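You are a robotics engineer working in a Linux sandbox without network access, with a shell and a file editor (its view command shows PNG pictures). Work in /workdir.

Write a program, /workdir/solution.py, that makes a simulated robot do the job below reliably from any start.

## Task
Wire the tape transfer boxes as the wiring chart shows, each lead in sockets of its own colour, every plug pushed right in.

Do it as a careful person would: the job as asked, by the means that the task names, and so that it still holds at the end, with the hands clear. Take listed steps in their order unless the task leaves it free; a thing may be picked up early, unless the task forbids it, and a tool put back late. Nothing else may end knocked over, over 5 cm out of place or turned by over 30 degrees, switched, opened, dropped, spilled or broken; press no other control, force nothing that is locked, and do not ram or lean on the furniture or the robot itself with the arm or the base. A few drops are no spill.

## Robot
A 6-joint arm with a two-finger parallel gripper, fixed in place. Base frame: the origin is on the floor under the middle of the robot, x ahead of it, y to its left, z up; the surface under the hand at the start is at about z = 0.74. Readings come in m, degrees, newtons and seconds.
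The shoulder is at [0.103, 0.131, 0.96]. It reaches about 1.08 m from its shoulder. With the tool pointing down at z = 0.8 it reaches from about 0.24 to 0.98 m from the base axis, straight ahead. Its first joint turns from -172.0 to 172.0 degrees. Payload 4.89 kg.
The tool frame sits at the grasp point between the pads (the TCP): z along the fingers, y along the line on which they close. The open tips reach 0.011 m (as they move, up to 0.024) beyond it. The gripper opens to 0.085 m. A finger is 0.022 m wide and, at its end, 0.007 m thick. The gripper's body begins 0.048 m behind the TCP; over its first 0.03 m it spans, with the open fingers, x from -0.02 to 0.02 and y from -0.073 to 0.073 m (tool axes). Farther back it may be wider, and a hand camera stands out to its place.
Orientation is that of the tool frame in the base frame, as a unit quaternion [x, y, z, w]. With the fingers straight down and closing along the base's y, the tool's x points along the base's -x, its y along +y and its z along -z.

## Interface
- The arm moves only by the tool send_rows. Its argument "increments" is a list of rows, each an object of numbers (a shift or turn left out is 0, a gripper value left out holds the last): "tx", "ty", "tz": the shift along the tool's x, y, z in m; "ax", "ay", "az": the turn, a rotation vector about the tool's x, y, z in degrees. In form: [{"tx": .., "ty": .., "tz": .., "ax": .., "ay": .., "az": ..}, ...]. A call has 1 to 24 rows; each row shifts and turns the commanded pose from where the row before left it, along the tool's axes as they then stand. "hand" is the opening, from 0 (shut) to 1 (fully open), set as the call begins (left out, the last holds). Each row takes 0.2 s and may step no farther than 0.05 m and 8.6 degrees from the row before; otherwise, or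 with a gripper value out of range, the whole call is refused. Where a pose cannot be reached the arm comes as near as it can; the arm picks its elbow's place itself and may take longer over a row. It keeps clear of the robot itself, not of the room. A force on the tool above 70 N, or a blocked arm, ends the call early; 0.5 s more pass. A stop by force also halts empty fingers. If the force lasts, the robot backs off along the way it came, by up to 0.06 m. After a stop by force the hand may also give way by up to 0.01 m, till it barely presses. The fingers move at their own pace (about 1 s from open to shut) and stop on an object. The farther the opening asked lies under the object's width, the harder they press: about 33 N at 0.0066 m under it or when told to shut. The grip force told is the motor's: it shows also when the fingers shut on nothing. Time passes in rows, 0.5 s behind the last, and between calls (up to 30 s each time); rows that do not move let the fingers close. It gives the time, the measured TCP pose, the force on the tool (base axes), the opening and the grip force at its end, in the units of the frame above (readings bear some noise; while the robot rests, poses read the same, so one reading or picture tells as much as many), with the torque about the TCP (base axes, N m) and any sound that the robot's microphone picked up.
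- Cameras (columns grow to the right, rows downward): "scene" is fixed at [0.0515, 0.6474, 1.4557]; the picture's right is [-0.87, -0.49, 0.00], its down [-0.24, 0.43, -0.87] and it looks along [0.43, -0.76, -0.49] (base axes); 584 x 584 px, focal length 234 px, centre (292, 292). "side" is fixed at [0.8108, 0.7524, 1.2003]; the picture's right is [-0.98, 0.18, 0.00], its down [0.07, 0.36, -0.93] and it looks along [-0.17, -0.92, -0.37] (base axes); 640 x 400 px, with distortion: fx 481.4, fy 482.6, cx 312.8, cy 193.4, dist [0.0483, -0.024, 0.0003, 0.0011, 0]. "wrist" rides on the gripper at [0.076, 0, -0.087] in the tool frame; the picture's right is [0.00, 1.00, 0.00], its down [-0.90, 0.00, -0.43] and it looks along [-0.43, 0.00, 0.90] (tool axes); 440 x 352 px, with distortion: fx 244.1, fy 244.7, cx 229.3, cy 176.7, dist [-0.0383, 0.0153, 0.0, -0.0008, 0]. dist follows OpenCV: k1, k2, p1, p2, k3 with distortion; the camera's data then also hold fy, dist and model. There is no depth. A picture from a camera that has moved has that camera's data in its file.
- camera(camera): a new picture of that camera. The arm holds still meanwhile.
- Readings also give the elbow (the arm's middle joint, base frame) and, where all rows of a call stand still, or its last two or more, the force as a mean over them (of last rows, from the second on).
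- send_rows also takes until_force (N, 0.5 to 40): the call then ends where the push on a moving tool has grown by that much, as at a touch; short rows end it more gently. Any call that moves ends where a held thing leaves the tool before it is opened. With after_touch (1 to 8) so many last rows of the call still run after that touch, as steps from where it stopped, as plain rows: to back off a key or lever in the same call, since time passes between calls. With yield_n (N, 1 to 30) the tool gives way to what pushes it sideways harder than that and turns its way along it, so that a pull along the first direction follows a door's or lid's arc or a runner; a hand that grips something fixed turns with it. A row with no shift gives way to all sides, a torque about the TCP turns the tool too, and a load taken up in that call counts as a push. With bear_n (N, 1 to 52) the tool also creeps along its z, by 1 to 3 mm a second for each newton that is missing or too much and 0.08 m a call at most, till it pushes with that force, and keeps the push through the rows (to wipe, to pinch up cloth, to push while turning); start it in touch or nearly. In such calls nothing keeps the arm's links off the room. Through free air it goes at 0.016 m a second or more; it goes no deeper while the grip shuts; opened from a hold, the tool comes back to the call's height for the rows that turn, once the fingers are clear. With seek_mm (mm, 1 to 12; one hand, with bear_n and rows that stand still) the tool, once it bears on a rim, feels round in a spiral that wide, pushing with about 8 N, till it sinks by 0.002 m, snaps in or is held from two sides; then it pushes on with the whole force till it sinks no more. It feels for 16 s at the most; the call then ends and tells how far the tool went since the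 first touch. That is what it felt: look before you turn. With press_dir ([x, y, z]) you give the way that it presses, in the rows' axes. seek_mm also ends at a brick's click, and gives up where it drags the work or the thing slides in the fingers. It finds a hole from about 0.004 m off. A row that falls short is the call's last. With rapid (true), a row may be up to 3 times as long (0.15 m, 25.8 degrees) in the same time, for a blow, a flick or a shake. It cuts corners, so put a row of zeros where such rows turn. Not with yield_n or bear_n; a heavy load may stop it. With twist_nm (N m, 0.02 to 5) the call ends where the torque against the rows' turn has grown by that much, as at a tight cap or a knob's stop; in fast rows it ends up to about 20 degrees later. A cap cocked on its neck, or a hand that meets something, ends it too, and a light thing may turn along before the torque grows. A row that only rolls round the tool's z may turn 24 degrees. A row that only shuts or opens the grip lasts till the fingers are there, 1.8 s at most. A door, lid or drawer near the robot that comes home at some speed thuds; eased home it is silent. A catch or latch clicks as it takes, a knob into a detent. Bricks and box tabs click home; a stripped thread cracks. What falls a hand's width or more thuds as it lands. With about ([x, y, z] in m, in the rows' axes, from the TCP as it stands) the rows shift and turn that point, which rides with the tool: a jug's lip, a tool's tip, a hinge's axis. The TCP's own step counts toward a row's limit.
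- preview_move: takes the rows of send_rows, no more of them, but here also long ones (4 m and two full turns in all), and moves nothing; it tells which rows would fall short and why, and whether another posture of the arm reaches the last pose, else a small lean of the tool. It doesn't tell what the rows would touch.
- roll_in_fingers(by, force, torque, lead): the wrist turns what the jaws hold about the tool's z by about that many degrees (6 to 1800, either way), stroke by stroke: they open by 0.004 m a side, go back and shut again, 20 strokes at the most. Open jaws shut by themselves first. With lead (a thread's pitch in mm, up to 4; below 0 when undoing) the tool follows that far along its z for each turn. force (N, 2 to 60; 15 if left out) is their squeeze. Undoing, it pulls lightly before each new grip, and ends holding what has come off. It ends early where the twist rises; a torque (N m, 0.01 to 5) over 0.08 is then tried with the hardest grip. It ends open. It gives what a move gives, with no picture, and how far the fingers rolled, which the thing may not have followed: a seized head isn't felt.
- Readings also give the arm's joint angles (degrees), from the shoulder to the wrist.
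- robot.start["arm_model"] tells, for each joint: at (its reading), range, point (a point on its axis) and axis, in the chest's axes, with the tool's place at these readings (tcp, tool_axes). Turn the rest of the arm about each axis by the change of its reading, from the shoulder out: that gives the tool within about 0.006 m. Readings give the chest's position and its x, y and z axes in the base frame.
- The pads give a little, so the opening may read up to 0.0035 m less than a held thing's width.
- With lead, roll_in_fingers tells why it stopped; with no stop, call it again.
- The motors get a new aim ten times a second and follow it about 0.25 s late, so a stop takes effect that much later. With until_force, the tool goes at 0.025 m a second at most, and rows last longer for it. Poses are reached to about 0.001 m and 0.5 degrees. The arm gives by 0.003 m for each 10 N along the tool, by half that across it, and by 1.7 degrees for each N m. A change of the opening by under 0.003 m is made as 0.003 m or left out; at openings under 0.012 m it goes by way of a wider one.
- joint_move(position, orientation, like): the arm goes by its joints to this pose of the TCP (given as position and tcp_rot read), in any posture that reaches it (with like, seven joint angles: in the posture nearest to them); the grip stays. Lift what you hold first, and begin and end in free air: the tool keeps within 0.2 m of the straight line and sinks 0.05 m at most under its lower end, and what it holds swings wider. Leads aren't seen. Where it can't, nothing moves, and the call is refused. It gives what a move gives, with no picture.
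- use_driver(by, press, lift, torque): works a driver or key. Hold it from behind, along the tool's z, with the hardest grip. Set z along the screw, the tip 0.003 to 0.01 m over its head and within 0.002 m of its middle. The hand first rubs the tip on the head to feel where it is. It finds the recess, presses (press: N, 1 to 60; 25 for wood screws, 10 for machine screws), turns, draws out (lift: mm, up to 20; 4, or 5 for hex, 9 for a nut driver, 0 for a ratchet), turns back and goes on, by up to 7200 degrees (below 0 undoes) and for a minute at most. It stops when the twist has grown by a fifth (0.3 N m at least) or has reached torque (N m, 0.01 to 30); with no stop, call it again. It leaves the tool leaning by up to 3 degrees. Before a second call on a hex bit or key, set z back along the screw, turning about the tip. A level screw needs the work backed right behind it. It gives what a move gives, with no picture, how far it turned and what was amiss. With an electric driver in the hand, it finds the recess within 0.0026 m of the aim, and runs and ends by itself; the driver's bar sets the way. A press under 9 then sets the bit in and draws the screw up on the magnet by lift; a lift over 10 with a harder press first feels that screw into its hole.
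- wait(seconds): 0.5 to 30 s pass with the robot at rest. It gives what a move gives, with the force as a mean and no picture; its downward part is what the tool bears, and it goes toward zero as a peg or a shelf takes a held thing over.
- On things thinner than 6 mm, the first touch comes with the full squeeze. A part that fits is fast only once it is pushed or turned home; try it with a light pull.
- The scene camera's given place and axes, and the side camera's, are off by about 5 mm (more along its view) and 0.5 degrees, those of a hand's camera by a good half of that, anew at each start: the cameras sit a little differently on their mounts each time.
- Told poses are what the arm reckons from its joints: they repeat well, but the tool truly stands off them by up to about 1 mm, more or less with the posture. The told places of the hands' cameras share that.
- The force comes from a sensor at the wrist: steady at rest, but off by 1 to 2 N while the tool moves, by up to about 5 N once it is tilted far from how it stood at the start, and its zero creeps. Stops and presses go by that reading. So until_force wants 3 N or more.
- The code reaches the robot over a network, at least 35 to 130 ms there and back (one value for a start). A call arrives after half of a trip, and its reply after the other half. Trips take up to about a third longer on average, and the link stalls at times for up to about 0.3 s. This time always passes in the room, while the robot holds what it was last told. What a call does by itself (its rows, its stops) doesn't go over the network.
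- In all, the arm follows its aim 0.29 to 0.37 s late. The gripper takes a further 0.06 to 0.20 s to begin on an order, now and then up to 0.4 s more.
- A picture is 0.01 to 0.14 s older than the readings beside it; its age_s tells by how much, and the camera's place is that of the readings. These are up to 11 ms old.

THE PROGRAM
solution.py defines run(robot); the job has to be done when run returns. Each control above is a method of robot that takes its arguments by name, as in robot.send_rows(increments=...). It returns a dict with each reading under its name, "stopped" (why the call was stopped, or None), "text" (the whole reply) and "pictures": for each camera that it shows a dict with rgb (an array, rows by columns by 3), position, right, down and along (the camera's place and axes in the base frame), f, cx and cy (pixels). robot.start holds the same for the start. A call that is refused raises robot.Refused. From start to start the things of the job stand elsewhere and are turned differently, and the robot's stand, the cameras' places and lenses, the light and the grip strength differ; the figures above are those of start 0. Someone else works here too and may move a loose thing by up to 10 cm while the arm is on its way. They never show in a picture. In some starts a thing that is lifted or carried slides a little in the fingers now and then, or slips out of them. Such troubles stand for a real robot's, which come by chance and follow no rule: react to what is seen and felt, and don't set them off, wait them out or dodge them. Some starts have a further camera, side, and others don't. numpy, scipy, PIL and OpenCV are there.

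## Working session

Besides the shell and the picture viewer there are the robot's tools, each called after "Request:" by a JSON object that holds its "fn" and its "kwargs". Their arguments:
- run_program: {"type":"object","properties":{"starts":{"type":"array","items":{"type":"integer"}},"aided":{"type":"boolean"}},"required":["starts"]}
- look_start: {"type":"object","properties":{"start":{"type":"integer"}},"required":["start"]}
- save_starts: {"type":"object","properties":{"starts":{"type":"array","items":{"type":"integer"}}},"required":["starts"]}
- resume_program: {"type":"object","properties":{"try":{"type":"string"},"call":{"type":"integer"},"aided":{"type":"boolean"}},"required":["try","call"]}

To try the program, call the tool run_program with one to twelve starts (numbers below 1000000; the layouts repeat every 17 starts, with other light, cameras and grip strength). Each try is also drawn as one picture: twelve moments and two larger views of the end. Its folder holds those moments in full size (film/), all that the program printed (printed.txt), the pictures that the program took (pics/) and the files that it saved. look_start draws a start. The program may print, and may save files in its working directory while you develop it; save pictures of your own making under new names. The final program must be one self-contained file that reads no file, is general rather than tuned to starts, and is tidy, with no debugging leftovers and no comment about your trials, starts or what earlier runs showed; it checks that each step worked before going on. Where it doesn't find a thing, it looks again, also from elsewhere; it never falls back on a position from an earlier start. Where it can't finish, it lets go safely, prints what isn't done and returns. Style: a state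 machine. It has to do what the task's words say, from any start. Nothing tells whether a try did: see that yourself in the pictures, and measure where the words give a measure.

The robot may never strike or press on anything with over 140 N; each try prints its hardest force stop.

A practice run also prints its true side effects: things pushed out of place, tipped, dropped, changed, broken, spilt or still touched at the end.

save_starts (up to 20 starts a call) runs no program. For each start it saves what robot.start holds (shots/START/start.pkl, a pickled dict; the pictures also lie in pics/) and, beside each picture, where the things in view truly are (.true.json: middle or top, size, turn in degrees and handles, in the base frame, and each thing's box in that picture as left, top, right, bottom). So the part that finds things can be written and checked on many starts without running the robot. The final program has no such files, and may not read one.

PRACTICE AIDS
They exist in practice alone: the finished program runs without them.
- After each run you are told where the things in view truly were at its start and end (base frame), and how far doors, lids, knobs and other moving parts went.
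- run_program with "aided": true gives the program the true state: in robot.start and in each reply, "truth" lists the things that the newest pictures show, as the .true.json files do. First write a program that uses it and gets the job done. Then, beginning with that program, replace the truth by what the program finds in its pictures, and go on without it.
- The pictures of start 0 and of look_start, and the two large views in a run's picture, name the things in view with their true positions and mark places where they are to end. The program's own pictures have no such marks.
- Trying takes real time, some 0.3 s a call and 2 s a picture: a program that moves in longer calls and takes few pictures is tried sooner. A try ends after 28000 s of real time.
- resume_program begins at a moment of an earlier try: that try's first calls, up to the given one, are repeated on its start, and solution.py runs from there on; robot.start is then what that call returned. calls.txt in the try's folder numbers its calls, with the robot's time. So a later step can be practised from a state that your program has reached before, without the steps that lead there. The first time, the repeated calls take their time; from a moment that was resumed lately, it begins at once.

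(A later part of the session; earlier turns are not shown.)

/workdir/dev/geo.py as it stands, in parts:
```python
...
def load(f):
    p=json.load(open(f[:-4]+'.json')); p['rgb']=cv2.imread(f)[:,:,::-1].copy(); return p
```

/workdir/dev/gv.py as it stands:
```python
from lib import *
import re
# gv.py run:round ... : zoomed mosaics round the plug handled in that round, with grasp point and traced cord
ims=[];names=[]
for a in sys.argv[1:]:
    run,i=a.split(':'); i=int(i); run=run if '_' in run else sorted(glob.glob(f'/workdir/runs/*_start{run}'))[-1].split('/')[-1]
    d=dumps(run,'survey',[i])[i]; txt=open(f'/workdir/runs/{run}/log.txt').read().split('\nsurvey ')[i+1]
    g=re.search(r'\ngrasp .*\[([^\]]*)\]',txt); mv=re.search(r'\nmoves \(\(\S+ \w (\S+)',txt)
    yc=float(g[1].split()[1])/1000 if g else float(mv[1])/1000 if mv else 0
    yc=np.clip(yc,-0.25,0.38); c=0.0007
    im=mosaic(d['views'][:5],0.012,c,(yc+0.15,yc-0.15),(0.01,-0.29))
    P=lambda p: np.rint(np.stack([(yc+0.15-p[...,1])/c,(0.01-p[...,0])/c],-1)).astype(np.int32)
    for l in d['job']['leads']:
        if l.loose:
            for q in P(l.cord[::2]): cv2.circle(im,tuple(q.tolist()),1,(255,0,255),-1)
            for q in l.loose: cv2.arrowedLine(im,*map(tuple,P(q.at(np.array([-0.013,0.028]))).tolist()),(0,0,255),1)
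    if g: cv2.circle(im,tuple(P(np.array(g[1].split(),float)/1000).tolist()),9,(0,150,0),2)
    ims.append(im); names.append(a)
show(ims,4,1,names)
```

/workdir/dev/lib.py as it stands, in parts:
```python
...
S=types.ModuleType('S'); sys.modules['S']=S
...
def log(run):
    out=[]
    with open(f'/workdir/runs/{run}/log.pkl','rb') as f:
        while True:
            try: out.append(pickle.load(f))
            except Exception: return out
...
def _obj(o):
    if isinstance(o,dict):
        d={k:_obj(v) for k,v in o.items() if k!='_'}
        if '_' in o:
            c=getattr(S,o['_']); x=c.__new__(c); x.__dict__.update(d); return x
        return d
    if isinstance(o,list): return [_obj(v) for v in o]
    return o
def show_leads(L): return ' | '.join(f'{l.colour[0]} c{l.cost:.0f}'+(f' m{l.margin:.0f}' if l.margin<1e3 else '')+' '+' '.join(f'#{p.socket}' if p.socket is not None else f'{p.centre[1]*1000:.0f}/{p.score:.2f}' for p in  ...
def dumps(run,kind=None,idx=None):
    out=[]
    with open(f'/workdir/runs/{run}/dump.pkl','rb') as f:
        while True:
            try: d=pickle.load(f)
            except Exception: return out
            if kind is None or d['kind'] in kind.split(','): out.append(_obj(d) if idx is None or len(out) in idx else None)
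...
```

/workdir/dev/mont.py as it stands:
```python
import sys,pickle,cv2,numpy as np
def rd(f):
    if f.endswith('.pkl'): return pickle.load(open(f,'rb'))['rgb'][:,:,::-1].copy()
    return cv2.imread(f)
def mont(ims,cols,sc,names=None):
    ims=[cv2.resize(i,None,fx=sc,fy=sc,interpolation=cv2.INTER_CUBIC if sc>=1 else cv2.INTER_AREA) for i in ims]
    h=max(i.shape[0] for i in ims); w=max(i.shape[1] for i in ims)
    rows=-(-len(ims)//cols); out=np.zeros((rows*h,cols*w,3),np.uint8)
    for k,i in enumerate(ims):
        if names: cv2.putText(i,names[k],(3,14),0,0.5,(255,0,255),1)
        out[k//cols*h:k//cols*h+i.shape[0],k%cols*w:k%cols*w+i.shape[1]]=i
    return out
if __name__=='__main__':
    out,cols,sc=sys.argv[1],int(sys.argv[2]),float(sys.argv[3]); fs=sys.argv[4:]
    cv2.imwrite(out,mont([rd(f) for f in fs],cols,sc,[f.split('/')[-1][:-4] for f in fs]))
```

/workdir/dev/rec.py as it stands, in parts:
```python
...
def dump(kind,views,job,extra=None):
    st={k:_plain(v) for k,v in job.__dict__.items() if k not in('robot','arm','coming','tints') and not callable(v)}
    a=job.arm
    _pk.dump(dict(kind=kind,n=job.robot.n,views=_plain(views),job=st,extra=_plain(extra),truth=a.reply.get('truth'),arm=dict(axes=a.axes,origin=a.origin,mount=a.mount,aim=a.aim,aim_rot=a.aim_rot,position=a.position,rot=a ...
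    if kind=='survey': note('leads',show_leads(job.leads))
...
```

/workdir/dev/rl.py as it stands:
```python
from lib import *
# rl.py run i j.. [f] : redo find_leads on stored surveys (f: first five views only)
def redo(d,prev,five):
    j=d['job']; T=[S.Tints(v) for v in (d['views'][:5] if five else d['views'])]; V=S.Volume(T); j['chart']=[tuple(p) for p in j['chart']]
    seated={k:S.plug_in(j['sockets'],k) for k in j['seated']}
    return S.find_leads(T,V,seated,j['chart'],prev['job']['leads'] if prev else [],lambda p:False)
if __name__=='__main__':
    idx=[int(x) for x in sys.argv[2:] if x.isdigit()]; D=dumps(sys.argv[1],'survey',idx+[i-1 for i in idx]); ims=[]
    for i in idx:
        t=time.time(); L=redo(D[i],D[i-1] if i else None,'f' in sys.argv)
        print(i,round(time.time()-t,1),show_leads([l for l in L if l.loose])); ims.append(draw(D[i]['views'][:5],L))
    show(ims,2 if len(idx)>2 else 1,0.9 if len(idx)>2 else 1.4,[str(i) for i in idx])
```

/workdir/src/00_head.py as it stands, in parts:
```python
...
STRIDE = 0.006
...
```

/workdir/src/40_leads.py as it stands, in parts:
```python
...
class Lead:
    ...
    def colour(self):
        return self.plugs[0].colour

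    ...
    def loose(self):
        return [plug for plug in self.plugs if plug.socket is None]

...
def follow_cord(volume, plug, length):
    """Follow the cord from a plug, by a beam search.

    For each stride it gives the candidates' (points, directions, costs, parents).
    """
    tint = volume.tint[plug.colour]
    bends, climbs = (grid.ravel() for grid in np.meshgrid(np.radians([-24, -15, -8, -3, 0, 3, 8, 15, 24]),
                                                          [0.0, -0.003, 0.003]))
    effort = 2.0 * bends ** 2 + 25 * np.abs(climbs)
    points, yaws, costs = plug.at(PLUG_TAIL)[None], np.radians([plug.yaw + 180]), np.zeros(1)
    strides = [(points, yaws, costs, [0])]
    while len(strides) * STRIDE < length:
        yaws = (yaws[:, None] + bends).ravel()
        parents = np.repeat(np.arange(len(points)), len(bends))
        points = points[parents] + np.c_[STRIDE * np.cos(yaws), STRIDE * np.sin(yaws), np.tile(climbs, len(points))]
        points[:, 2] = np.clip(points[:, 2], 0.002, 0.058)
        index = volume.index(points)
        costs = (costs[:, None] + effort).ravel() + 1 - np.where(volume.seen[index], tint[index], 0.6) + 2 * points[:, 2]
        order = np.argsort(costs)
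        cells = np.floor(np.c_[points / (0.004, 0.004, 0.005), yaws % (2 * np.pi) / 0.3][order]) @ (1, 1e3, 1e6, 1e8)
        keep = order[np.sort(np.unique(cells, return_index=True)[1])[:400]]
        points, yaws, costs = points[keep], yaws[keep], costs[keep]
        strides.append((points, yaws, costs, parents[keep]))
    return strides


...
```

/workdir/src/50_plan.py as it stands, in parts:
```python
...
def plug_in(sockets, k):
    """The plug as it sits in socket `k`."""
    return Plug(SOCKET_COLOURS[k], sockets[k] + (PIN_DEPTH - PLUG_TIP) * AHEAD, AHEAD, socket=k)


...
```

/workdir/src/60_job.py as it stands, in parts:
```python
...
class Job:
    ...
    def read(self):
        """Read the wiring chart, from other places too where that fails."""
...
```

```bash
cd /workdir && cp -r src src_v3 && for s in 34 37 29 25; do echo == $s; python dev/lg.py 014_start$s | cut -c1-170; done; cat dev/lib.py; cat dev/resume.py
```

```text
== 34
['cal [ 662.87 -276.45  741.8 ] [ 1.82 -3.38 -3.73  1.63  1.61 -4.94] [1 2 2 3 1 2 3 2 2 2 2 2 3 2 2 1]'] 1
0:n16 DOUBT 0.69 y 470 0 0 q s0.97 sq c0.0 a0 y33 t-1.2 g12.3 e5.37 p15.4 F18
1:n49 0.96 w -176 13 0 q s0.85 sq c0.0 a0 y29 t-1.2 g12.3 e6.74 p17.8 F14
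2:n76 DOUBT 0.84 y -297 12 0 q s0.97 sq c0.1 a0 y-30 t0.6 g12.3 e5.21 p15.6 F21
3:n118 0.21 y -279 14 0 q s0.97 sq c0.1 a0 y-56 t-1.3 g12.3 e4.43 seek9.65 p16.5 F20
4:n146 1.14 y 413 3 1 q s0.98 sq WAY c0.0 a0 y6 t-1.3 g12.3 SPOT -60 352 y20
5:n170 DOUBT 0.14 y 413 3 0 q s0.94 sq c0.0 a0 y-5 t-1.2 g12.3 e5.49 p15.2 F21
6:n212 1.12 r 350 2 0 q s0.97 sq c0.0 a0 y19 t-1.3 g12.3 e5.86 p15.5 F18
7:n239 1.37 r 32 11 1 q s0.88 sq WAY c0.0 a0 y-9 t-1.4 g12.3 SPOT -120 -115 y-22
8:n263 0.37 r 32 11 0 q s0.98 sq c0.0 a0 y-13 t-1.3 g12.3 e6.54 p16.2 F19
9:n291 0.09 r 75 8 0 q s0.97 sq c0.0 a0 y27 t-1.2 g12.3 e6.19 p15. F21
10:n318 1.31 w -35 7 1 q s0.97 sq WAY c0.0 a0 y-8 t-1.3 g12.3 SPOT -105 137 y-3
11:n342 0.35 w -35 7 0 q s0.87 sq c0.0 a0 y-9 t-1.1 g12.3 e5.99 p16.8 F16
12:n370 0.28 w -134 10 0 q s0.85 sq c0.1 a-5 y-49 t-1.2 g12.3 e5.89 p15.0 F21
13:n398 1.49 w -198 15 0 c CORD c1.7 a-184 y35 t-0.8 g2.9 SPOT -40 -188 y-25 hop SNAG
14:n418 DOUBT 1.58 w 201 1 0 q s0.86 sq c0.0 a0 y-7 t-1.0 g12.3 e6.14 p17.0 F16
15:n461 DOUBT 0.78 w 149 5 0 q s0.83 sq c0.1 a0 y-76 t-1.3 g12.3 e3.8 seek9.59 p12.2 F26 PRESS5 homeT snapT
16:n515 DOUBT 0.87 y 132 9 0 q s0.98 sq c0.0 a0 y6 t-1.1 g12.3 e5.99 p15.5 F23
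17:n557 DOUBT 1.13 y 163 4 1 q s0.98 sq WAY c0.0 a0 y-19 t-1.3 g12.3 SPOT -105 275 y-25
18:n595 DOUBT 0.13 y 163 4 0 q s0.97 sq c0.0 a0 y33 t-1.3 g12.1 e5.66 p14.9 F23
19:n637 DOUBT 0.22 r 267 6 0 q s0.98 sq c0.0 a0 y-39 t-1.3 g12.3 e5.04 p15.2 F24
20:n679 DOUBT 2.01 w -201 15 0 c CORD c2.2 a-292 y48 t-0.8 g2.4 SPOT -62 -186 y-17
21:n713 DOUBT 3.5 w -197 15 0 c CORD c1.9 a-166 y51 t-1.0 g2.9 SPOT -35 -186 y-27 SNAG
22:n747 1.78 w -199 15 0 c CORD c1.6 a-172 y44 t-0.8 g2.9 SPOT -45 -193 y-13 hop SNAG
23:n767 1.95 w -199 15 0 c CORD c2.1 a-292 y73 t-1.0 g2.4 SPOT -66 -189 y-11
24:n787 DOUBT 3.06 w -191 15 0 c CORD c1.8 a-202 y66 t-1.1 g2.4 SPOT -47 -173 y-17 hop SNAG
25:n821 DOUBT 4.34 w -200 15 0 c CORD c2.5 a-178 y59 t-0.9 g2.9 SPOT -46 -191 y-15 hop SNAG
26:n855 3.28 w -200 15 0 c CORD c2.8 a-292 y69 t-0.7 g2 SPOT -63 -188 y-11
27:n875 DOUBT 4.24 w -197 15 0 c CORD c2.1 a-166 y66 t-0.8 g2.4 SPOT -60 -171 y-24 hop SNAG
28:n909 DOUBT 3.02 w -200 15 0 c CORD c2.2 a-292 y74 NOTOUCH g2 SPOT -71 -187 y-11
29:n943 DOUBT 4.72 w -195 15 0 c CORD c2.5 a-166 y77 t-1.0 g2.4 SPOT -60 -169 y-26 hop SNAG
30:n977 DOUBT 3.43 w 283 15 0 a s0.41
31:n1005 DOUBT 3.1 w -166 15 0 c CORD c1.8 a-196 y78 t-0.9 g2.9 SPOT -49 -177 y0 hop SNAG
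32:n1039 2.23 w -205 15 0 c CORD c1.6 a-166 y64 t-1.1 g2.4 SPOT -45 -196 y-22 hop SNAG
33:n1059 0.33 w -210 15 0 q s0.92 sq c0.2 a0 y-23 t-0.2 g12.3 e5.87 p12.7 F3 real 2470
== 37
['cal [ 698.42 -242.55  740.23] [ 3.08 -8.23 -2.02  0.58 -2.54 -1.78] [1 2 2 3 1 2 3 2 2 2 2 2 3 2 2 1]'] 1
0:n14 DOUBT 0.46 w 211 5 0 q s0.90 sq c0.0 a0 y8 t0.6 g12 e5.55 p13.7 F23
1:n47 0.68 w -180 13 0 q s0.87 sq c0.0 a0 y25 t0.4 g12.5 e5.82 p15.7 F23
2:n74 0.84 r 396 2 0 q s0.98 sq c0.0 a0 y7 t0.6 g12 e4.31 p13.6 F24
3:n101 0.82 w 270 1 0 q s0.91 sq c0.0 a0 y-3 t0.6 g12 e5.53 p12.7 F24 PRESS1 homeT snapT
4:n140 0.55 y 152 4 0 q s0.98 sq c0.1 a0 y-87 t0.5 g12 e3.91 p13.6 F29
5:n168 0.59 y 437 3 0 q s0.97 sq c0.0 a0 y34 t0.5 g12.5 e5.42 p14.1 F24
6:n196 0.27 y 471 0 0 q s0.96 sq c0.1 a0 y67 t0.4 g12.5 carriedT roll10 e5.77 p12.4 F25
7:n224 0.72 r 338 6 0 q s0.97 sq c0.0 a0 y-16 t3.7 g12.5 SPOT -60 338 y4
8:n248 0.74 r 341 6 0 q s0.98 sq c0.0 a0 y-27 t0.5 g12 e5.08 p14.2 F27
9:n276 0.47 y 132 9 0 q s0.98 sq c0.1 a0 y-106 t0.5 g12 e5.51 p13.0 F26
10:n304 1.47 w -70 7 1 q s0.98 sq WAY c0.0 a0 y-19 t0.7 g12.5 SPOT -165 112 y32 hop
11:n329 0.43 w -69 7 0 q s0.88 sq c0.0 a0 y16 t0.6 g12.5 e4.96 p15.4 F23
12:n357 0.45 w -109 10 0 q s0.89 sq c0.1 a0 y-35 t2.4 g12 SPOT -60 -46 y-15
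13:n381 0.04 w -46 10 0 q s0.91 sq c0.0 a0 y-28 t0.5 g12 e5.83 p15.6 F21
14:n408 1.11 y -280 12 0 q s0.97 sq c0.0 a0 y-17 t0.5 g12.5 e5.13 p14.1 F27
15:n436 0.41 y -333 14 0 q s0.97 sq c0.0 a0 y-43 t0.7 g12.5 e5.27 p13.0 F4
16:n463 1.12 r 39 11 0 c CORD c1.1 a-34 y17 t0.6 g2.3 SPOT -144 19 y13
17:n483 0.35 r 12 11 0 q s0.98 sq c0.1 a0 y8 t0.5 g12.5 e5.79 p14.4 F24
18:n511 0.67 r 98 8 0 a s0.96 CORD c1.1 a-34 y60 t0.9 g2.3 SPOT -193 57 y46
19:n535 0.08 r 81 8 0 q s0.98 sq c0.0 a0 y32 t0.7 g12.5 e5.69 p13.4 F25
20:n563 1.37 w -205 15 0 c CORD c1.6 a-172 y-10 t0.7 g3.1 SPOT -36 -190 y-42 SNAG
21:n583 1.61 w -204 15 0 c CORD c1.6 a-196 y12 t0.9 g2.3 SPOT -38 -188 y-40 SNAG
22:n603 1.88 w -199 15 0 c CORD c1.7 a-214 y54 t0.7 g2.9 SPOT -40 -186 y-36 SNAG
23:n623 1.4 w -189 15 0 c CORD c1.6 a-184 y4 t0.9 g2.9 SPOT -55 -184 y-11 SNAG
24:n643 DOUBT 3.14 w -176 15 0 c CORD c1.9 a-220 y-72 t1.2 g2.1 SPOT -56 -176 y0 SNAG
25:n677 1.55 w -166 15 0 c CORD c1.7 a-220 y-85 t3.9 g0
26:n694 1.72 w -166 15 0 c CORD c1.7 a-190 y-6 t0.5 g2.9 SPOT -71 -164 y0 SNAG
27:n714 1.93 w -165 15 0 c CORD c1.7 a-160 y-4 t0.9 g3.1 SPOT -61 -164 y-2 SNAG
28:n734 2.35 w -164 15 0 c CORD c2.0 a-160 y-1 t0.9 g3.1 SPOT -61 -162 y-4 SNAG
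29:n754 2.66 w -160 15 0 c CORD c2.1 a-214 y-63 t4.4 g0
30:n771 2.28 w -160 15 0 c CORD c1.3 a-34 y1 t4.1 g0
31:n788 1.62 w -150 15 0 c CORD c1.8 a-220 y-82 t3.6 g0
32:n805 2.03 w -151 15 0 c CORD c2.1 a-256 y2 t1.0 g2.9 SPOT -61 -151 y1
33:n825 1.99 w -147 15 0 c CORD c1.7 a-220 y81 t0.6 g2.1 SPOT -61 -148 y1
34:n845 2.27 w -146 15 0 c CORD c1.8 a-226 y69 t0.6 g2.1 SPOT -50 -144 y-5
35:n865 3.07 w -145 15 0 c CORD c2.7 a-214 y-61 t0.6 g2.9 SPOT -173 -119 y-20 SNAG
36:n886 1.51 w -138 15 0 c CORD c1.6 a-184 y-31 t0.7 g2.3 SPOT -97 -149 y31 SNAG
37:n906 DOUBT PRESS0 homeT snapF PRESS1 homeT snapF PRESS2 homeT snapF PRESS3 homeT snapF PRESS4 homeT snapF PRESS5 homeT snapF PRESS6 homeT snapF PRESS7 homeT snapF PRES
== 29
['cal [814.68 -26.41 741.79] [-2.18 -1.94  2.57 -3.5   1.55  0.37] [2 2 2 3 2 2 3 2 2 2 2 3 3 2 2 1]'] 1
0:n14 DOUBT 0.31 y 445 3 0 q s0.96 sq c0.0 a0 y-8 t-1.0 g12.4 e5.31 p15.0 F24
1:n48 -0.02 y 487 0 0 q s0.95 sq c0.0 a0 y33 t-0.9 g12.4 e4.86 p14.6 F25
2:n75 0.62 w 226 5 0 q s0.88 sq c0.0 a0 y-19 t-1.0 g12.4 e5.3 p15.8 F21
3:n102 0.79 r 61 8 0 q s0.97 sq c0.0 a0 y-12 t-0.9 g12.1 e5.36 p15.1 F24
4:n129 0.98 r 400 2 0 q s0.98 sq c0.0 a0 y2 t-1.0 g12.4 e5.69 p15.2 F20
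5:n156 0.81 r 341 6 1 q s0.97 sq WAY c0.1 a0 y1 t-0.9 g12.4 SPOT -135 138 y5
6:n180 0.34 r 341 6 0 q s0.97 sq c0.0 a0 y4 t-1.1 g12.4 e5.47 p15.7 F20
7:n208 DOUBT 1.35 w -30 7 1 q s0.97 sq WAY c0.0 a0 y7 t-1.1 g12.4 SPOT -105 40 y-9 hop
8:n247 DOUBT 0.35 w -30 7 0 q s0.90 sq c0.0 a0 y-10 t-0.9 g12.4 e5.17 p16.2 F20
9:n289 DOUBT 0.3 w -75 10 0 q s0.89 sq c0.0 a0 y-40 t-0.9 g12.4 e5.72 p16.6 F18
10:n330 DOUBT 1.23 y 148 4 0 q s0.97 sq c0.0 a0 y9 t-1.1 g12.4 e5.32 p15.4 F22
11:n372 1.77 r -1 11 1 q s0.97 ASKEW WAY c0.6 a6 y-43 t-0.7 g12.4 SPOT -105 130 y-16 hop
12:n397 DOUBT 1.01 r 10 11 0 q s0.94 sq c0.0 a0 y-34 t-1.0 g12.4 e5.12 p15.3 F27
13:n438 DOUBT 2.05 w -164 15 2 q s0.97 sq WAY c0.0 a0 y18 t-0.9 g12.4 SPOT -60 -239 y25
14:n476 DOUBT 1.47 w -164 15 1 q s0.97 sq WAY c0.0 a0 y18 t-1.2 g12.4 SPOT -60 -341 y9
15:n514 DOUBT 0.47 w -164 15 0 q s0.89 sq c0.0 a0 y-9 t-1.1 g12.4 e5.48 p12.1 F4 real 1456
== 25
['cal [ 734.22 -277.35  741.24] [ 4.27  1.57 -0.68 -1.18  2.07  2.08] [2 2 2 3 2 2 3 2 2 2 2 2 3 2 2 1]'] 1
0:n14 DOUBT 0.8 y 471 0 0 q s0.95 sq c0.0 a0 y19 t-0.6 g12.5 carriedT roll20 e4.74 p14.2 F23
1:n47 0.72 r 365 2 0 q s0.98 sq c0.0 a0 y17 t-0.5 g12.5 e5.06 p14.7 F25
2:n75 0.58 w 199 5 0 q s0.86 sq c0.0 a0 y3 t-0.6 g12.5 e4.58 p14.2 F28
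3:n102 0.75 r 288 6 0 q s0.98 sq c0.0 a0 y-25 t-0.6 g11.9 e6.25 p14.6 F25
4:n130 0.16 y 422 3 0 q s0.96 sq c0.0 a0 y8 t-0.5 g11.9 e5.3 p14.4 F24
5:n158 1.02 w 238 1 0 q s0.87 sq c0.0 a0 y-17 t-0.6 g11.9 carriedT roll10 e6.02 p16.2 F18
6:n186 0.72 y 70 9 0 q s0.97 sq c0.1 a-5 y-74 t-0.6 g12.5 e5.8 p13.0 F28
7:n214 1.34 y 119 4 0 a s0.98 ASKEW c0.7 a-11 y97 NOTOUCH g11.9 SPOT -225 199 y-80
8:n239 DOUBT 1.36 w -35 7 1 q s0.95 sq WAY c0.0 a0 y-16 t-0.7 g11.9 SPOT -120 133 y-7
9:n285 DOUBT 0.38 w -35 7 0 q s0.88 sq c0.0 a0 y-10 t-0.6 g12.5 e5.97 p15.7 F21
10:n331 DOUBT 0.34 w -80 10 0 q s0.84 sq c0.0 a0 y-49 t-0.7 g12.5 e6.1 p14.1 F25
11:n384 DOUBT 1.05 r 56 11 0 q s0.98 sq c0.5 a0 y-5 t-0.3 g12.5 e5.68 p15.2 F24
12:n430 0.69 y 138 4 0 a s0.95 ASKEW c0.4 a0 y33 t-0.6 g11.9 SPOT -180 155 y-80
13:n454 0.45 y 142 4 0 q s0.96 sq c0.1 a0 y-112 t-0.7 g12.5 e4.45 p12.6 F28
14:n482 0.9 r 135 8 0 c CORD c1.1 a-34 y21 t-0.2 g2.9 SPOT -156 152 y17 hop
15:n503 0.28 r 189 8 0 q s0.97 sq c0.1 a0 y64 t-0.6 g12.5 e4.68 p14.1 F26
16:n531 1.83 y -246 12 1 q s0.83 sq WAY c0.0 a0 y26 t-0.6 g12.5 SPOT -150 -111 y35
17:n555 0.83 y -247 12 0 q s0.97 sq c0.0 a0 y-4 t-0.3 g12.5 e4.69 p15.0 F25
18:n583 0.41 y -306 14 0 q s0.97 sq c0.0 a0 y-38 t-0.5 g12.5 e4.7 p12.6 F1
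19:n610 1.53 w -73 15 0 c CORD c1.3 a-52 y45 t-0.2 g2.9 SPOT -183 -84 y26
20:n631 1.52 w -42 15 0 c CORD c1.2 a-64 y77 t-0.7 g2.3 SPOT -153 -105 y92 hop
21:n651 0.62 w -105 15 0 q s0.79 sq c0.1 a0 y57 t-0.7 g11.9 carriedF roll0 SPOT -150 -121 y45 SNAG
22:n678 DOUBT 3.1 w -146 15 0 c CORD c1.6 a-178 y75 t-0.5 g2.9 SPOT -117 -161 y33
23:n716 DOUBT 2.1 w -117 15 0 q s0.81 sq c0.1 a0 y65 t-0.4 g12.5 e4.65 p9.88 F0 real 2302
import sys,glob,pickle,types,cv2,numpy as np,os,time
sys.path.insert(0,'/workdir/dev')
from mont import mont
np.set_printoptions(precision=3,suppress=True,linewidth=170)
S=types.ModuleType('S'); sys.modules['S']=S
exec(compile(''.join(open(f).read() for f in sorted(glob.glob('/workdir/src/*.py'))),'S','exec'),S.__dict__)
def views(run):
    V,axes,origin=pickle.load(open(f'/workdir/runs/{run}/views.pkl','rb')); out={}
    for k,d in V.items():
        v=S.View(dict(rgb=d['rgb'],f=d['focal'][0],fy=d['focal'][1],cx=d['principal'][0],cy=d['principal'][1],dist=d['dist'],position=d['told_centre'],right=d['told_rot'][0],down=d['told_rot'][1],along=d['told_rot'][2]))
        v.rot,v.centre=d['rot'],d['centre']; out[k]=v
    return out,axes,origin
def log(run):
    out=[]
    with open(f'/workdir/runs/{run}/log.pkl','rb') as f:
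        while True:
            try: out.append(pickle.load(f))
            except Exception: return out
def show(ims,cols,sc,names=None,fn='m'):
    ims=[np.repeat(np.clip(i*255,0,255).astype(np.uint8)[...,None],3,2) if i.ndim==2 else i for i in ims]
    cv2.imwrite(f'/workdir/v/{fn}.png',mont([np.ascontiguousarray(i[:,:,::-1]) for i in ims],cols,sc,names))
def _obj(o):
    if isinstance(o,dict):
        d={k:_obj(v) for k,v in o.items() if k!='_'}
        if '_' in o:
            c=getattr(S,o['_']); x=c.__new__(c); x.__dict__.update(d); return x
        return d
    if isinstance(o,list): return [_obj(v) for v in o]
    return o
def show_leads(L): return ' | '.join(f'{l.colour[0]} c{l.cost:.0f}'+(f' m{l.margin:.0f}' if l.margin<1e3 else '')+' '+' '.join(f'#{p.socket}' if p.socket is not None else f'{p.centre[1]*1000:.0f}/{p.score:.2f}' for p in l.plugs) for l in L)
def dumps(run,kind=None,idx=None):
    out=[]
    with open(f'/workdir/runs/{run}/dump.pkl','rb') as f:
        while True:
            try: d=pickle.load(f)
            except Exception: return out
            if kind is None or d['kind'] in kind.split(','): out.append(_obj(d) if idx is None or len(out) in idx else None)
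def mosaic(vs,z=0.004,cell=0.001,yr=(0.56,-0.43),xr=(0.02,-0.30)):
    x,y=np.meshgrid(np.arange(*xr,-cell),np.arange(*yr,-cell),indexing='ij')
    P=np.stack([x,y,np.full_like(x,z)],-1); acc=0;w=0
    for v in vs:
        yc=v.on_plane(v.lens[:2,2],2,0)[1]
        ww=(v.clear(v.project(P))+1e-12)*np.exp(-np.abs(y-yc)/0.006)
        acc=acc+v.resample(P)*ww[...,None]; w=w+ww
    return np.ascontiguousarray((acc/w[...,None]).astype(np.uint8))
def px(p): return np.rint(np.stack([(0.56-p[...,1])*1000,(0.02-p[...,0])*1000],-1)).astype(np.int32)
def draw(vs,leads,cords=True):
    im=mosaic(vs)
    for k,l in enumerate(leads):
        if cords: cv2.polylines(im,[px(l.cord)],False,[(255,0,255),(0,120,0),(0,160,255)][k%3],1)
        for q in l.plugs:
            if q.socket is None: cv2.arrowedLine(im,*map(tuple,px(q.at(np.array([-0.013,0.028]))).tolist()),(0,0,255),1)
    return im


def _obj(o):
    if isinstance(o,dict):
        d={k:_obj(v) for k,v in o.items() if k!='_'}
        if '_' in o:
            c=globals()[o['_']]; x=c.__new__(c); x.__dict__.update(d); return x
        return d
    if isinstance(o,list): return [_obj(v) for v in o]
    return o
def restore(robot,run,n):
    best=None
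    with open(f'/workdir/runs/{run}/dump.pkl','rb') as f:
        while True:
            try: d=_pk.load(f)
            except EOFError: break
            if d['n']<=n: best=d
            else: break
    with open(f'/workdir/runs/{run}/log.pkl','rb') as f: st=_pk.load(f)[2]
    for k in ('arm_model','chest axes','chest position'): robot.start.setdefault(k,st[k])
    job=Job(robot); d=_obj(best); job.__dict__.update(d['job']); job.failures=collections.Counter(job.failures); job.coming=[]
    a=job.arm; a.axes,a.origin,a.mount=d['arm']['axes'],d['arm']['origin'],d['arm']['mount']; a.sync()
    if d['n']==n: a.aim,a.aim_rot=d['arm']['aim'],d['arm']['aim_rot']
    for l in job.leads: l.plugs=tuple(job.seated.get(p.socket,p) if p.socket is not None else p for p in l.plugs)
    return job
def truth_near(job,p):
    a=job.arm; T=[t for t in a.robot.camera(camera='wrist').get('truth',[]) if 'plug' in t['name']]
    if not T: return None
    t=min(T,key=lambda t:np.linalg.norm(a.axes.T@(np.array(t['centre'])-a.origin)-p))
    return (a.axes.T@(np.array(t['centre'])-a.origin)-p)*1000, t['yaw']+90-yaw_of(a.axes[:,0]), t['tilt']-90
```

```bash
cd /workdir/dev && python gv.py 34:1 34:2 34:4 34:13 37:1 37:2 37:14 37:20
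```

```text
(no output)
```

View /workdir/v/m.png

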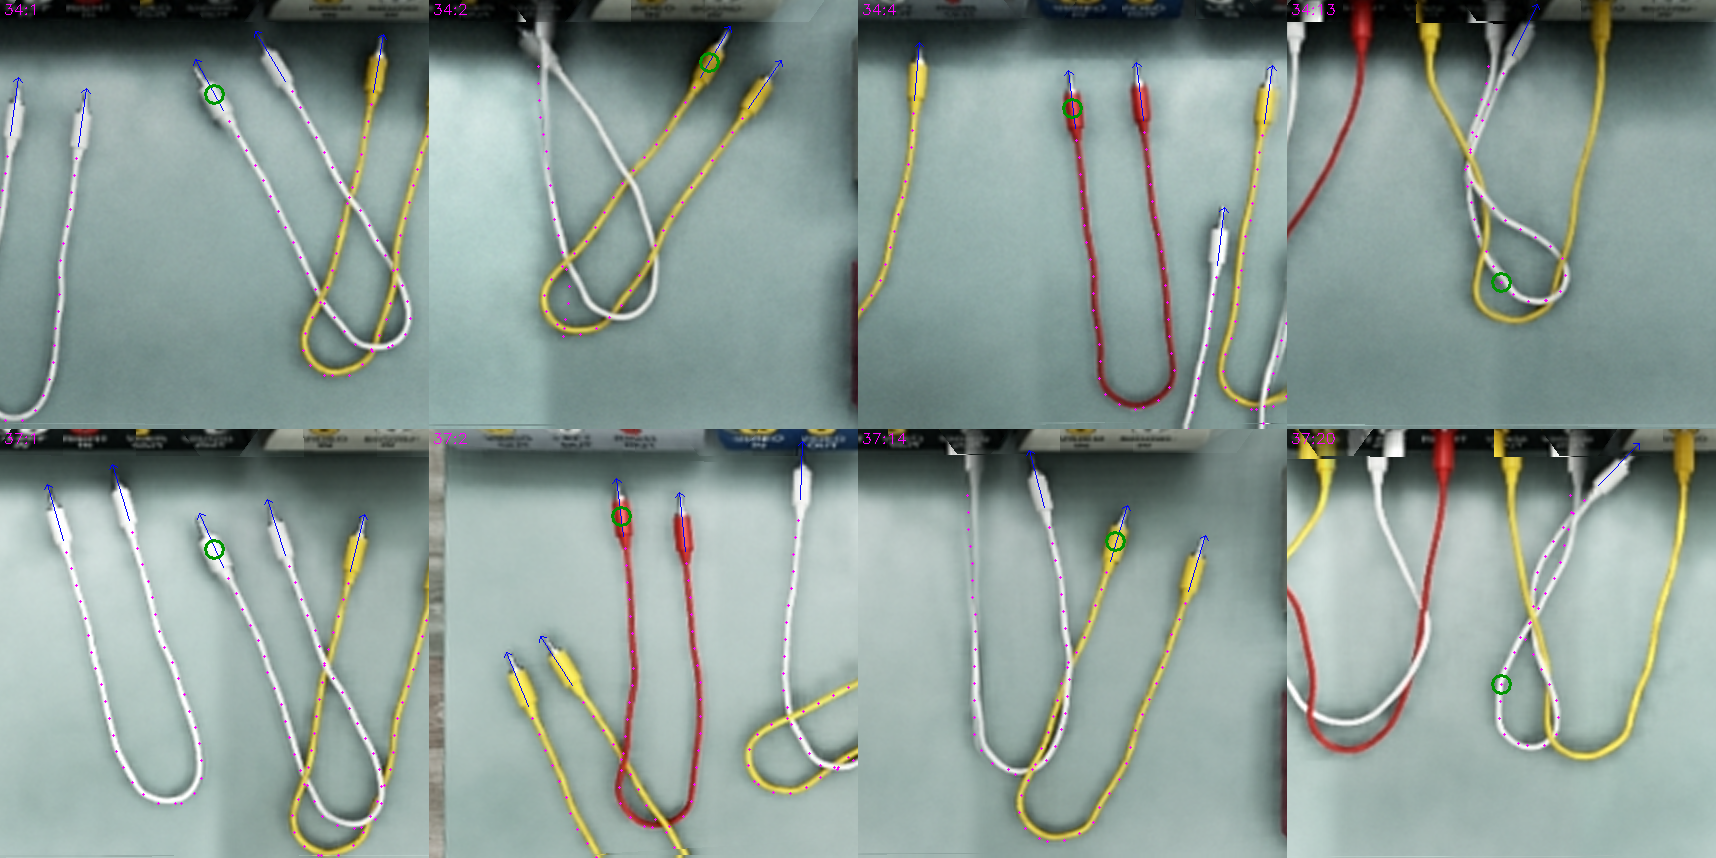

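```bash
cd /workdir/dev && cat ca.py; python ca.py 014_start25 664 682; cd ..; python dev/lg.py 014_start25 21 21 v
```

```text
from lib import *
# ca.py run from to : raw calls in the bench frame
run=sys.argv[1]; L=log(run); d=dumps(run,'survey',[0])[0]; A,O=d['arm']['axes'],d['arm']['origin']
for i in range(int(sys.argv[2]),min(len(L),int(sys.argv[3])+1)):
    n,kw,o=L[i]
    if n=='send_rows':
        R=A.T@S.Rotation.from_quat(o['tcp_rot']).as_matrix()
        print(i,len(kw['increments']),' '.join(f'{a[:5]}={b:.2g}' for a,b in kw.items() if a not in('increments','press_dir')),np.round((A.T@(np.array(o['position'])-O)+R@S.GRIP_AT)*1000),'yaw',round(S.yaw_of(R[:,1])-90),np.round(A.T@o['contact_force'],1),np.round(A.T@o['wrist_torque'],1),round(o['opening']*1000,1),str(o['stopped'])[:18],o.get('heard') or '')
664 5 hand=0.28 [-122. -127.   87.] yaw 0 [ 0.8  2.3 -0.6] [-0.3  0.2 -0. ] 24.4 None 
666 9 hand=0.28 [-124. -106.   62.] yaw 58 [1.5 1.1 0.1] [-0.2  0.2  0. ] 24.4 None 
667 11 until=5 [-124. -106.   14.] yaw 57 [ 1.   1.4 -0.4] [-0.2  0.2 -0. ] 24.4 None 
668 5 until=3 [-124. -105.    4.] yaw 57 [0.8 1.4 1.6] [-0.3  0.1 -0. ] 24.4 stopped in row 5:  
669 1  [-124. -106.    5.] yaw 57 [1.1 1.6 1. ] [-0.3  0.2 -0. ] 24.4 None 
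670 1 hand=0 [-124. -106.    5.] yaw 57 [1.  1.7 1.2] [-0.3  0.2 -0. ] 11.9 None 
671 24 until=12 [-114. -155.   66.] yaw 43 [ 0.9  1.8 -0.6] [-0.2  0.1 -0. ] 11.9 None 
672 24 until=12 [ -93. -252.   66.] yaw 14 [ 0.3  1.6 -0.9] [-0.2  0.  -0.1] 11.9 stopped in row 22: 
674 24 until=10 [ -96. -241.   66.] yaw 15 [-6.  25.8  1.4] [0.2 0.1 0. ] 11.9 stopped in row 6:  
675 22 until=3 [ -95. -246.   57.] yaw 15 [ 0.4  0.7 -0.7] [-0.1  0.1 -0. ] 11.9 stopped in row 5:  
676 1  [ -95. -245.   58.] yaw 15 [ 0.1  0.4 -0.2] [-0.1  0.  -0. ] 11.9 None 
677 1 hand=0.23 [ -95. -245.   58.] yaw 15 [-0.4  0.4 -0.1] [-0.1 -0.  -0.1] 20.0 None 
678 2  [-106. -246.   89.] yaw 15 [ 0.6  0.8 -0.5] [-0.1  0.1 -0.1] 20.0 None 
679 6 hand=0.28 [ -92. -270.  294.] yaw 0 [0.6 2.1 0.2] [-0.3  0.1  0. ] 24.1 None 
681 5 hand=0.28 [ -92. -100.  291.] yaw 0 [ 0.8  1.5 -0.4] [-0.2  0.1  0. ] 24.1 None 
--- 21
survey 1170 651
leads y c12 #0 #3 | w c22 #1 #5 | r c20 #2 #6 | y c17 #4 #9 | w c33 #7 #10 | r c22 #8 #11 | y c23 #12 #14 | w c13 m63 -89/0.94 -105/0.92
moves ((0.62 w -105 15 0 q) (2.89 w -89 13 0 q))
plug white [-125.02 -105.1 5.55] 59.94 3.75 ([-124.29 -105.42 4.58] 57.44 -2.251 0.7993)
grasp True False 0.024 0.05744 15 [-124.29 -105.42 4.58] 0 57.44
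touch True -0.705 [-0.16 -0.07 -2.2 ]
grip 11.9 43.2 [0.99 1.7 1.2 ]
carried False 0 11.9 [ 0.28 1.56 -0.9 ] stopped in row 22: the force on the tool changed by as much as was asked; the commanded pose now lies on the row's line, as far along as the tool got
spot [-150. -121.42 6. ] 45 False
shifted stopped in row 6: the force on the tool changed by as much as was asked; the commanded pose now lies on the row's line, as far along as the tool got 11.9
```

```bash
cd /workdir/dev && cat > zs.py <<'E'
from lib import *
# height of seated cords against the length from the tail; forces in carries
Z=[]
for run in ('014_start18','014_start22','014_start29'):
    n=open(f'/workdir/runs/{run}/log.txt').read().count('\nleads ')
    for d in dumps(run,'survey',[n//2,n-1]):
        if d:
            for l in d['job']['leads']:
                if l.plugs[0].socket is not None: Z.append(l.cord[:32,2])
                if l.plugs[1].socket is not None: Z.append(l.cord[::-1][:32,2])
Z=np.array(Z)*1000; print(len(Z))
for q in (2,10,50,90): print(q,np.round(np.percentile(Z,q,axis=0)[::2]))
F=[]
for run in ('014_start18','014_start22','014_start29','014_start25','014_start34','014_start37'):
    F+=[np.linalg.norm(o['contact_force']) for n,kw,o in log(run) if kw.get('until_force')==12]
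print(len(F),np.percentile(F,[50,90,99,100]),np.sort(F)[-8:])
E
python zs.py
```

```text
69
2 [40. 34. 31. 28. 25. 20. 19. 19. 19. 19. 19. 19. 19. 19. 19. 19.]
10 [40. 34. 34. 31. 25. 24. 19. 19. 19. 19. 19. 19. 19. 19. 19. 19.]
50 [40. 34. 34. 34. 31. 25. 25. 22. 19. 19. 19. 19. 19. 19. 19. 19.]
90 [40. 37. 35. 34. 34. 31. 28. 25. 25. 25. 19. 19. 19. 19. 19. 19.]
238 [1.032 1.772 2.553 3.094] [1.972 2.081 2.145 2.166 2.362 2.665 2.766 3.094]
```

```bash
cd /workdir/dev && cat > zs.py <<'E'
from lib import *
for run,i in (('014_start18',6),('014_start29',15)):
    d=dumps(run,'survey',[i])[i]
    for l in d['job']['leads']:
        print(l.colour[0],[p.socket for p in l.plugs],' '.join(f'{z*1000:.0f}' for z in l.cord[::3,2]))
E
python zs.py; ls ../runs/014_start18/film | head -20
```

```text
y [0, 3] 40 34 28 25 25 25 22 19 19 19 19 19 19 19 19 19 19 19 22 25 28 34 34 40
w [1, 5] 40 34 25 25 25 25 22 19 19 19 22 22 22 22 19 19 19 19 25 25 31 34 34
r [2, 6] 40 34 34 25 19 19 19 19 19 19 19 22 19 19 19 19 19 19 22 25 28 34 34 37
y [None, None] 4 4 4 4 4 4 4 4 4 4 4 4 3 3 3 3 3 3 3 3 3 3 3 3
y [None, None] 5 2 2 2 2 2 2 2 2 2 2 2 3 3 3 3 3 3 3 3 3 3 3 3
w [None, None] 5 2 2 2 2 2 2 2 2 2 2 2 3 3 3 3 3 3 3 6 3 3 3 6
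w [None, None] 5 2 2 2 2 2 2 2 5 5 2 2 2 2 2 2 2 2 2 2 2 2 2 5
r [None, None] 4 2 2 2 2 2 2 2 2 2 2 2 2 2 2 2 2 2 2 2 2 2 2 4
y [0, 3] 40 34 34 31 25 25 25 19 19 19 19 19 19 19 19 19 19 19 19 19 25 28 34 37
r [2, 6] 40 34 34 28 25 22 19 19 19 19 19 19 19 19 19 19 19 22 25 28 34 34 34 40
w [7, 10] 40 34 31 25 22 19 19 19 19 19 19 19 19 19 22 22 19 19 19 22 25 31 34 40
r [8, 11] 40 34 28 19 19 19 19 19 19 19 19 19 19 19 19 19 19 19 19 22 25 28 31 34
y [4, None] 40 34 34 28 28 19 19 19 19 19 19 19 2 2 2 2 2 2 2 2 2 2 2 5
y [None, None] 5 2 2 2 2 2 2 2 2 2 2 2 3 3 3 3 3 3 3 3 3 3 3 3
w [5, None] 40 34 31 22 19 19 19 19 19 19 19 19 4 4 4 4 4 4 4 4 4 4 4 4
w [None, None] 5 2 2 2 2 2 2 2 2 2 2 2 2 2 2 2 2 2 2 2 2 2 2 2
00_0s.png
01_34s.png
02_93s.png
03_153s.png
04_240s.png
05_385s.png
06_530s.png
07_819s.png
08_957s.png
09_1117s.png
10_1382s.png
11_1575s.png
```

```bash
cd /workdir && python - <<'E'
p='src/40_leads.py'; s=open(p).read()
s=s.replace("[0.0, -0.003, 0.003]))","[0.0, -0.004, 0.004]))").replace("25 * np.abs(climbs)","20 * np.abs(climbs)")
s=s.replace("np.c_[points / (0.004, 0.004, 0.005), yaws","np.c_[points / 0.004, yaws")
s=s.replace("points[:, 2] = np.clip(points[:, 2], 0.002, 0.058)","points[:, 2] = np.clip(0.002 + 0.004 * np.floor(points[:, 2] / 0.004 - 0.01), 0.002, 0.058)")
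open(p,'w').write(s)
E
cd dev; cat > zs.py <<'E'
from lib import *
from rl import redo
Z=[]
for run,i in (('014_start18',6),('014_start29',15),('014_start22',12),('014_start37',14),('014_start25',17)):
    D=dumps(run,'survey',[i-1,i]); L=redo(D[i],D[i-1],True); print(show_leads(D[i]['job']['leads'])); print(show_leads(L))
    for l in L:
        if run[-2:]=='29': print(l.colour[0],[p.socket for p in l.plugs],' '.join(f'{z*1000:.0f}' for z in l.cord[::3,2]))
        if l.plugs[0].socket is not None: Z.append(l.cord[:32,2])
        if l.plugs[1].socket is not None: Z.append(l.cord[::-1][:32,2])
Z=np.array(Z)*1000; print(len(Z))
for q in (0,10,50,90): print(q,np.round(np.percentile(Z,q,axis=0)[::2]))
E
python zs.py
```

```text
y c11 #0 #3 | w c24 #1 #5 | r c15 #2 #6 | y c20 m62 98/0.97 145/0.96 | y c8 m74 -288/0.95 -326/0.95 | w c17 m28 -150/0.93 -194/0.90 | w c13 m28 -58/0.93 -106/0.91 | r c8 m29 61/0.96 21/0.95
y c7 #0 #3 | w c18 #1 #5 | r c11 #2 #6 | y c21 m59 98/0.97 145/0.96 | y c8 m71 -288/0.95 -326/0.95 | w c17 m35 -150/0.93 -194/0.90 | w c13 m35 -58/0.93 -106/0.91 | r c8 m30 61/0.96 21/0.95
y c11 #0 #3 | r c23 #2 #6 | w c33 #7 #10 | r c29 #8 #11 | y c19 m55 #4 79/0.62 | y c4 m35 -342/0.97 -243/0.96 | w c35 m11 #5 295/0.59 | w c17 m44 -164/0.89 -117/0.80
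y c9 #0 #3 | r c11 #2 #6 | w c22 #7 #10 | r c15 #8 #11 | y c9 m62 #4 78/0.94 | y c4 m29 -342/0.97 -243/0.96 | w c24 m12 #5 294/0.70 | w c16 m42 -117/0.90 -164/0.89
y [0, 3] 40 34 26 22 18 18 18 18 18 14 14 10 10 10 10 10 10 14 14 18 22 30 34 40
r [2, 6] 40 34 30 26 22 18 14 10 6 6 2 2 2 2 6 14 18 22 26 26 30 30 34 40
w [7, 10] 40 34 30 26 22 18 14 14 14 14 10 6 6 6 6 2 14 14 18 22 30 30 34
r [8, 11] 40 34 26 18 10 2 2 2 2 2 2 6 6 10 10 14 18 18 22 26 26 30 34 40
y [4, None] 40 34 30 26 22 18 14 14 10 2 2 2 2 2 2 2 2 2 2 2 2 2 2 5
y [None, None] 5 2 2 2 2 2 2 2 2 2 2 2 2 2 2 2 2 2 2 2 2 2 2 2
w [5, None] 40 34 30 26 18 14 10 6 2 2 2 2 2 2 2 2 2 2 2 2 2 2 2 3
w [None, None] 5 2 2 2 2 2 2 2 2 2 2 2 2 2 2 2 2 2 2 2 2 2 2 2
w c22 #7 #10 | r c23 #8 #11 | w c24 #13 #15 | y c9 m34 #0 402/0.96 | y c14 m63 #12 -351/0.96 | y c10 m67 154/0.97 185/0.97 | w c14 m25 276/0.95 227/0.95 | r c5 m26 322/0.97 371/0.97
w c12 #7 #10 | r c12 #8 #11 | w c12 #13 #15 | y c7 m34 #0 402/0.96 | y c7 m65 #12 -351/0.96 | y c10 m67 154/0.97 185/0.97 | w c14 m27 276/0.95 227/0.95 | r c5 m26 322/0.97 371/0.97
y c14 #0 #3 | w c70 #1 #5 | r c25 #2 #6 | y c20 #4 #9 | w c22 #7 #10 | y c7 m48 -335/0.97 -280/0.96 | w c23 m59 #13 -227/0.92 | r c10 m29 39/0.94 110/0.94
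y c12 #0 #3 | w c37 #1 #5 | r c27 #2 #6 | y c13 #4 #9 | w c12 #7 #10 | y c6 m48 -335/0.97 -280/0.96 | w c14 m68 #13 -227/0.92 | r c10 m31 39/0.94 110/0.94
y c12 #0 #3 | w c23 #1 #5 | r c20 #2 #6 | y c17 #4 #9 | w c33 #7 #10 | r c22 #8 #11 | y c14 m69 -247/0.95 -295/0.94 | w c14 m68 -112/0.91 -185/0.88
y c7 #0 #3 | w c13 #1 #5 | r c10 #2 #6 | y c14 #4 #9 | w c17 #7 #10 | r c11 #8 #11 | y c15 m67 -247/0.95 -295/0.94 | w c14 m65 -112/0.91 -185/0.88
47
0 [40. 34. 30. 22. 18. 14. 10.  2.  2.  2.  2.  2.  2.  2.  2.  2.]
10 [40. 34. 30. 26. 24. 20. 18. 14. 12.  6.  6.  4.  2.  2.  2.  2.]
50 [40. 34. 34. 30. 30. 26. 26. 22. 18. 18. 14. 10. 10.  6.  6.  6.]
90 [40. 38. 34. 34. 32. 30. 28. 28. 26. 24. 24. 20. 20. 18. 16. 12.]
```

```bash
cd /workdir && python - <<'E'
p='src/40_leads.py'; s=open(p).read()
s=s.replace("points[:, 2] = np.clip(0.002 + 0.004 * np.floor(points[:, 2] / 0.004 - 0.01), 0.002, 0.058)",
"""lowest = np.interp(len(strides) * STRIDE, [0, 0.1], [0.002 if plug.socket is None else 0.038, 0.002])
        points[:, 2] = np.clip(0.002 + points[:, 2] // 0.004 * 0.004, lowest, 0.058)""")
open(p,'w').write(s)
E
cd dev; cat > pm.py <<'E'
from lib import *
import lib
R=[]
for run in sorted(os.listdir('/workdir/runs')):
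    if run<'013': continue
    D=[]
    with open(f'/workdir/runs/{run}/dump.pkl','rb') as f:
        while True:
            try: d=pickle.load(f)
            except Exception: break
            if d['kind']=='survey': D.append(lib._obj(d['job']))
    for a,b in zip(D,D[1:]):
        new=set(b['seated'])-set(a['seated'])
        if len(new)!=1: continue
        k=new.pop(); lb=[l for l in b['leads'] if any(p.socket==k for p in l.plugs)]
        if not lb or len(lb[0].loose)!=1 or lb[0].loose[0].score<0.7: continue
        q=lb[0].loose[0]; g=b['setbacks'][-1][0]
        la=min((l for l in a['leads'] if l.colour==q.colour and len(l.loose)==2),key=lambda l:min(np.linalg.norm(p.centre-g.centre) for p in l.plugs))
        p,r=sorted(la.plugs,key=lambda p:np.linalg.norm(p.centre-g.centre)); h=S.plug_in(a['sockets'],k)
        R.append([*p.centre[:2]*1000,p.yaw,*r.centre[:2]*1000,r.yaw,h.centre[1]*1000,*q.centre[:2]*1000,q.yaw])
R=np.array(R); np.save('/tmp/pm.npy',R)
for r in R[np.argsort(R[:,5])]: print(f'plug x{r[0]:.0f} dy{r[6]-r[1]:.0f} | partner x{r[3]:.0f} off{r[4]-r[1]:.0f} yaw{r[5]:.0f} -> dx{r[7]-r[3]:.0f} dy{r[8]-r[4]:.0f} yaw{r[9]:.0f}')
E
python pm.py
```

```text
Traceback (most recent call last):
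  File "/workdir/dev/pm.py", line 17, in <module>
    q=lb[0].loose[0]; g=b['setbacks'][-1][0]
                        ~~~~~~~~~~~~~~~~~^^^
TypeError: 'Plug' object is not subscriptable
```

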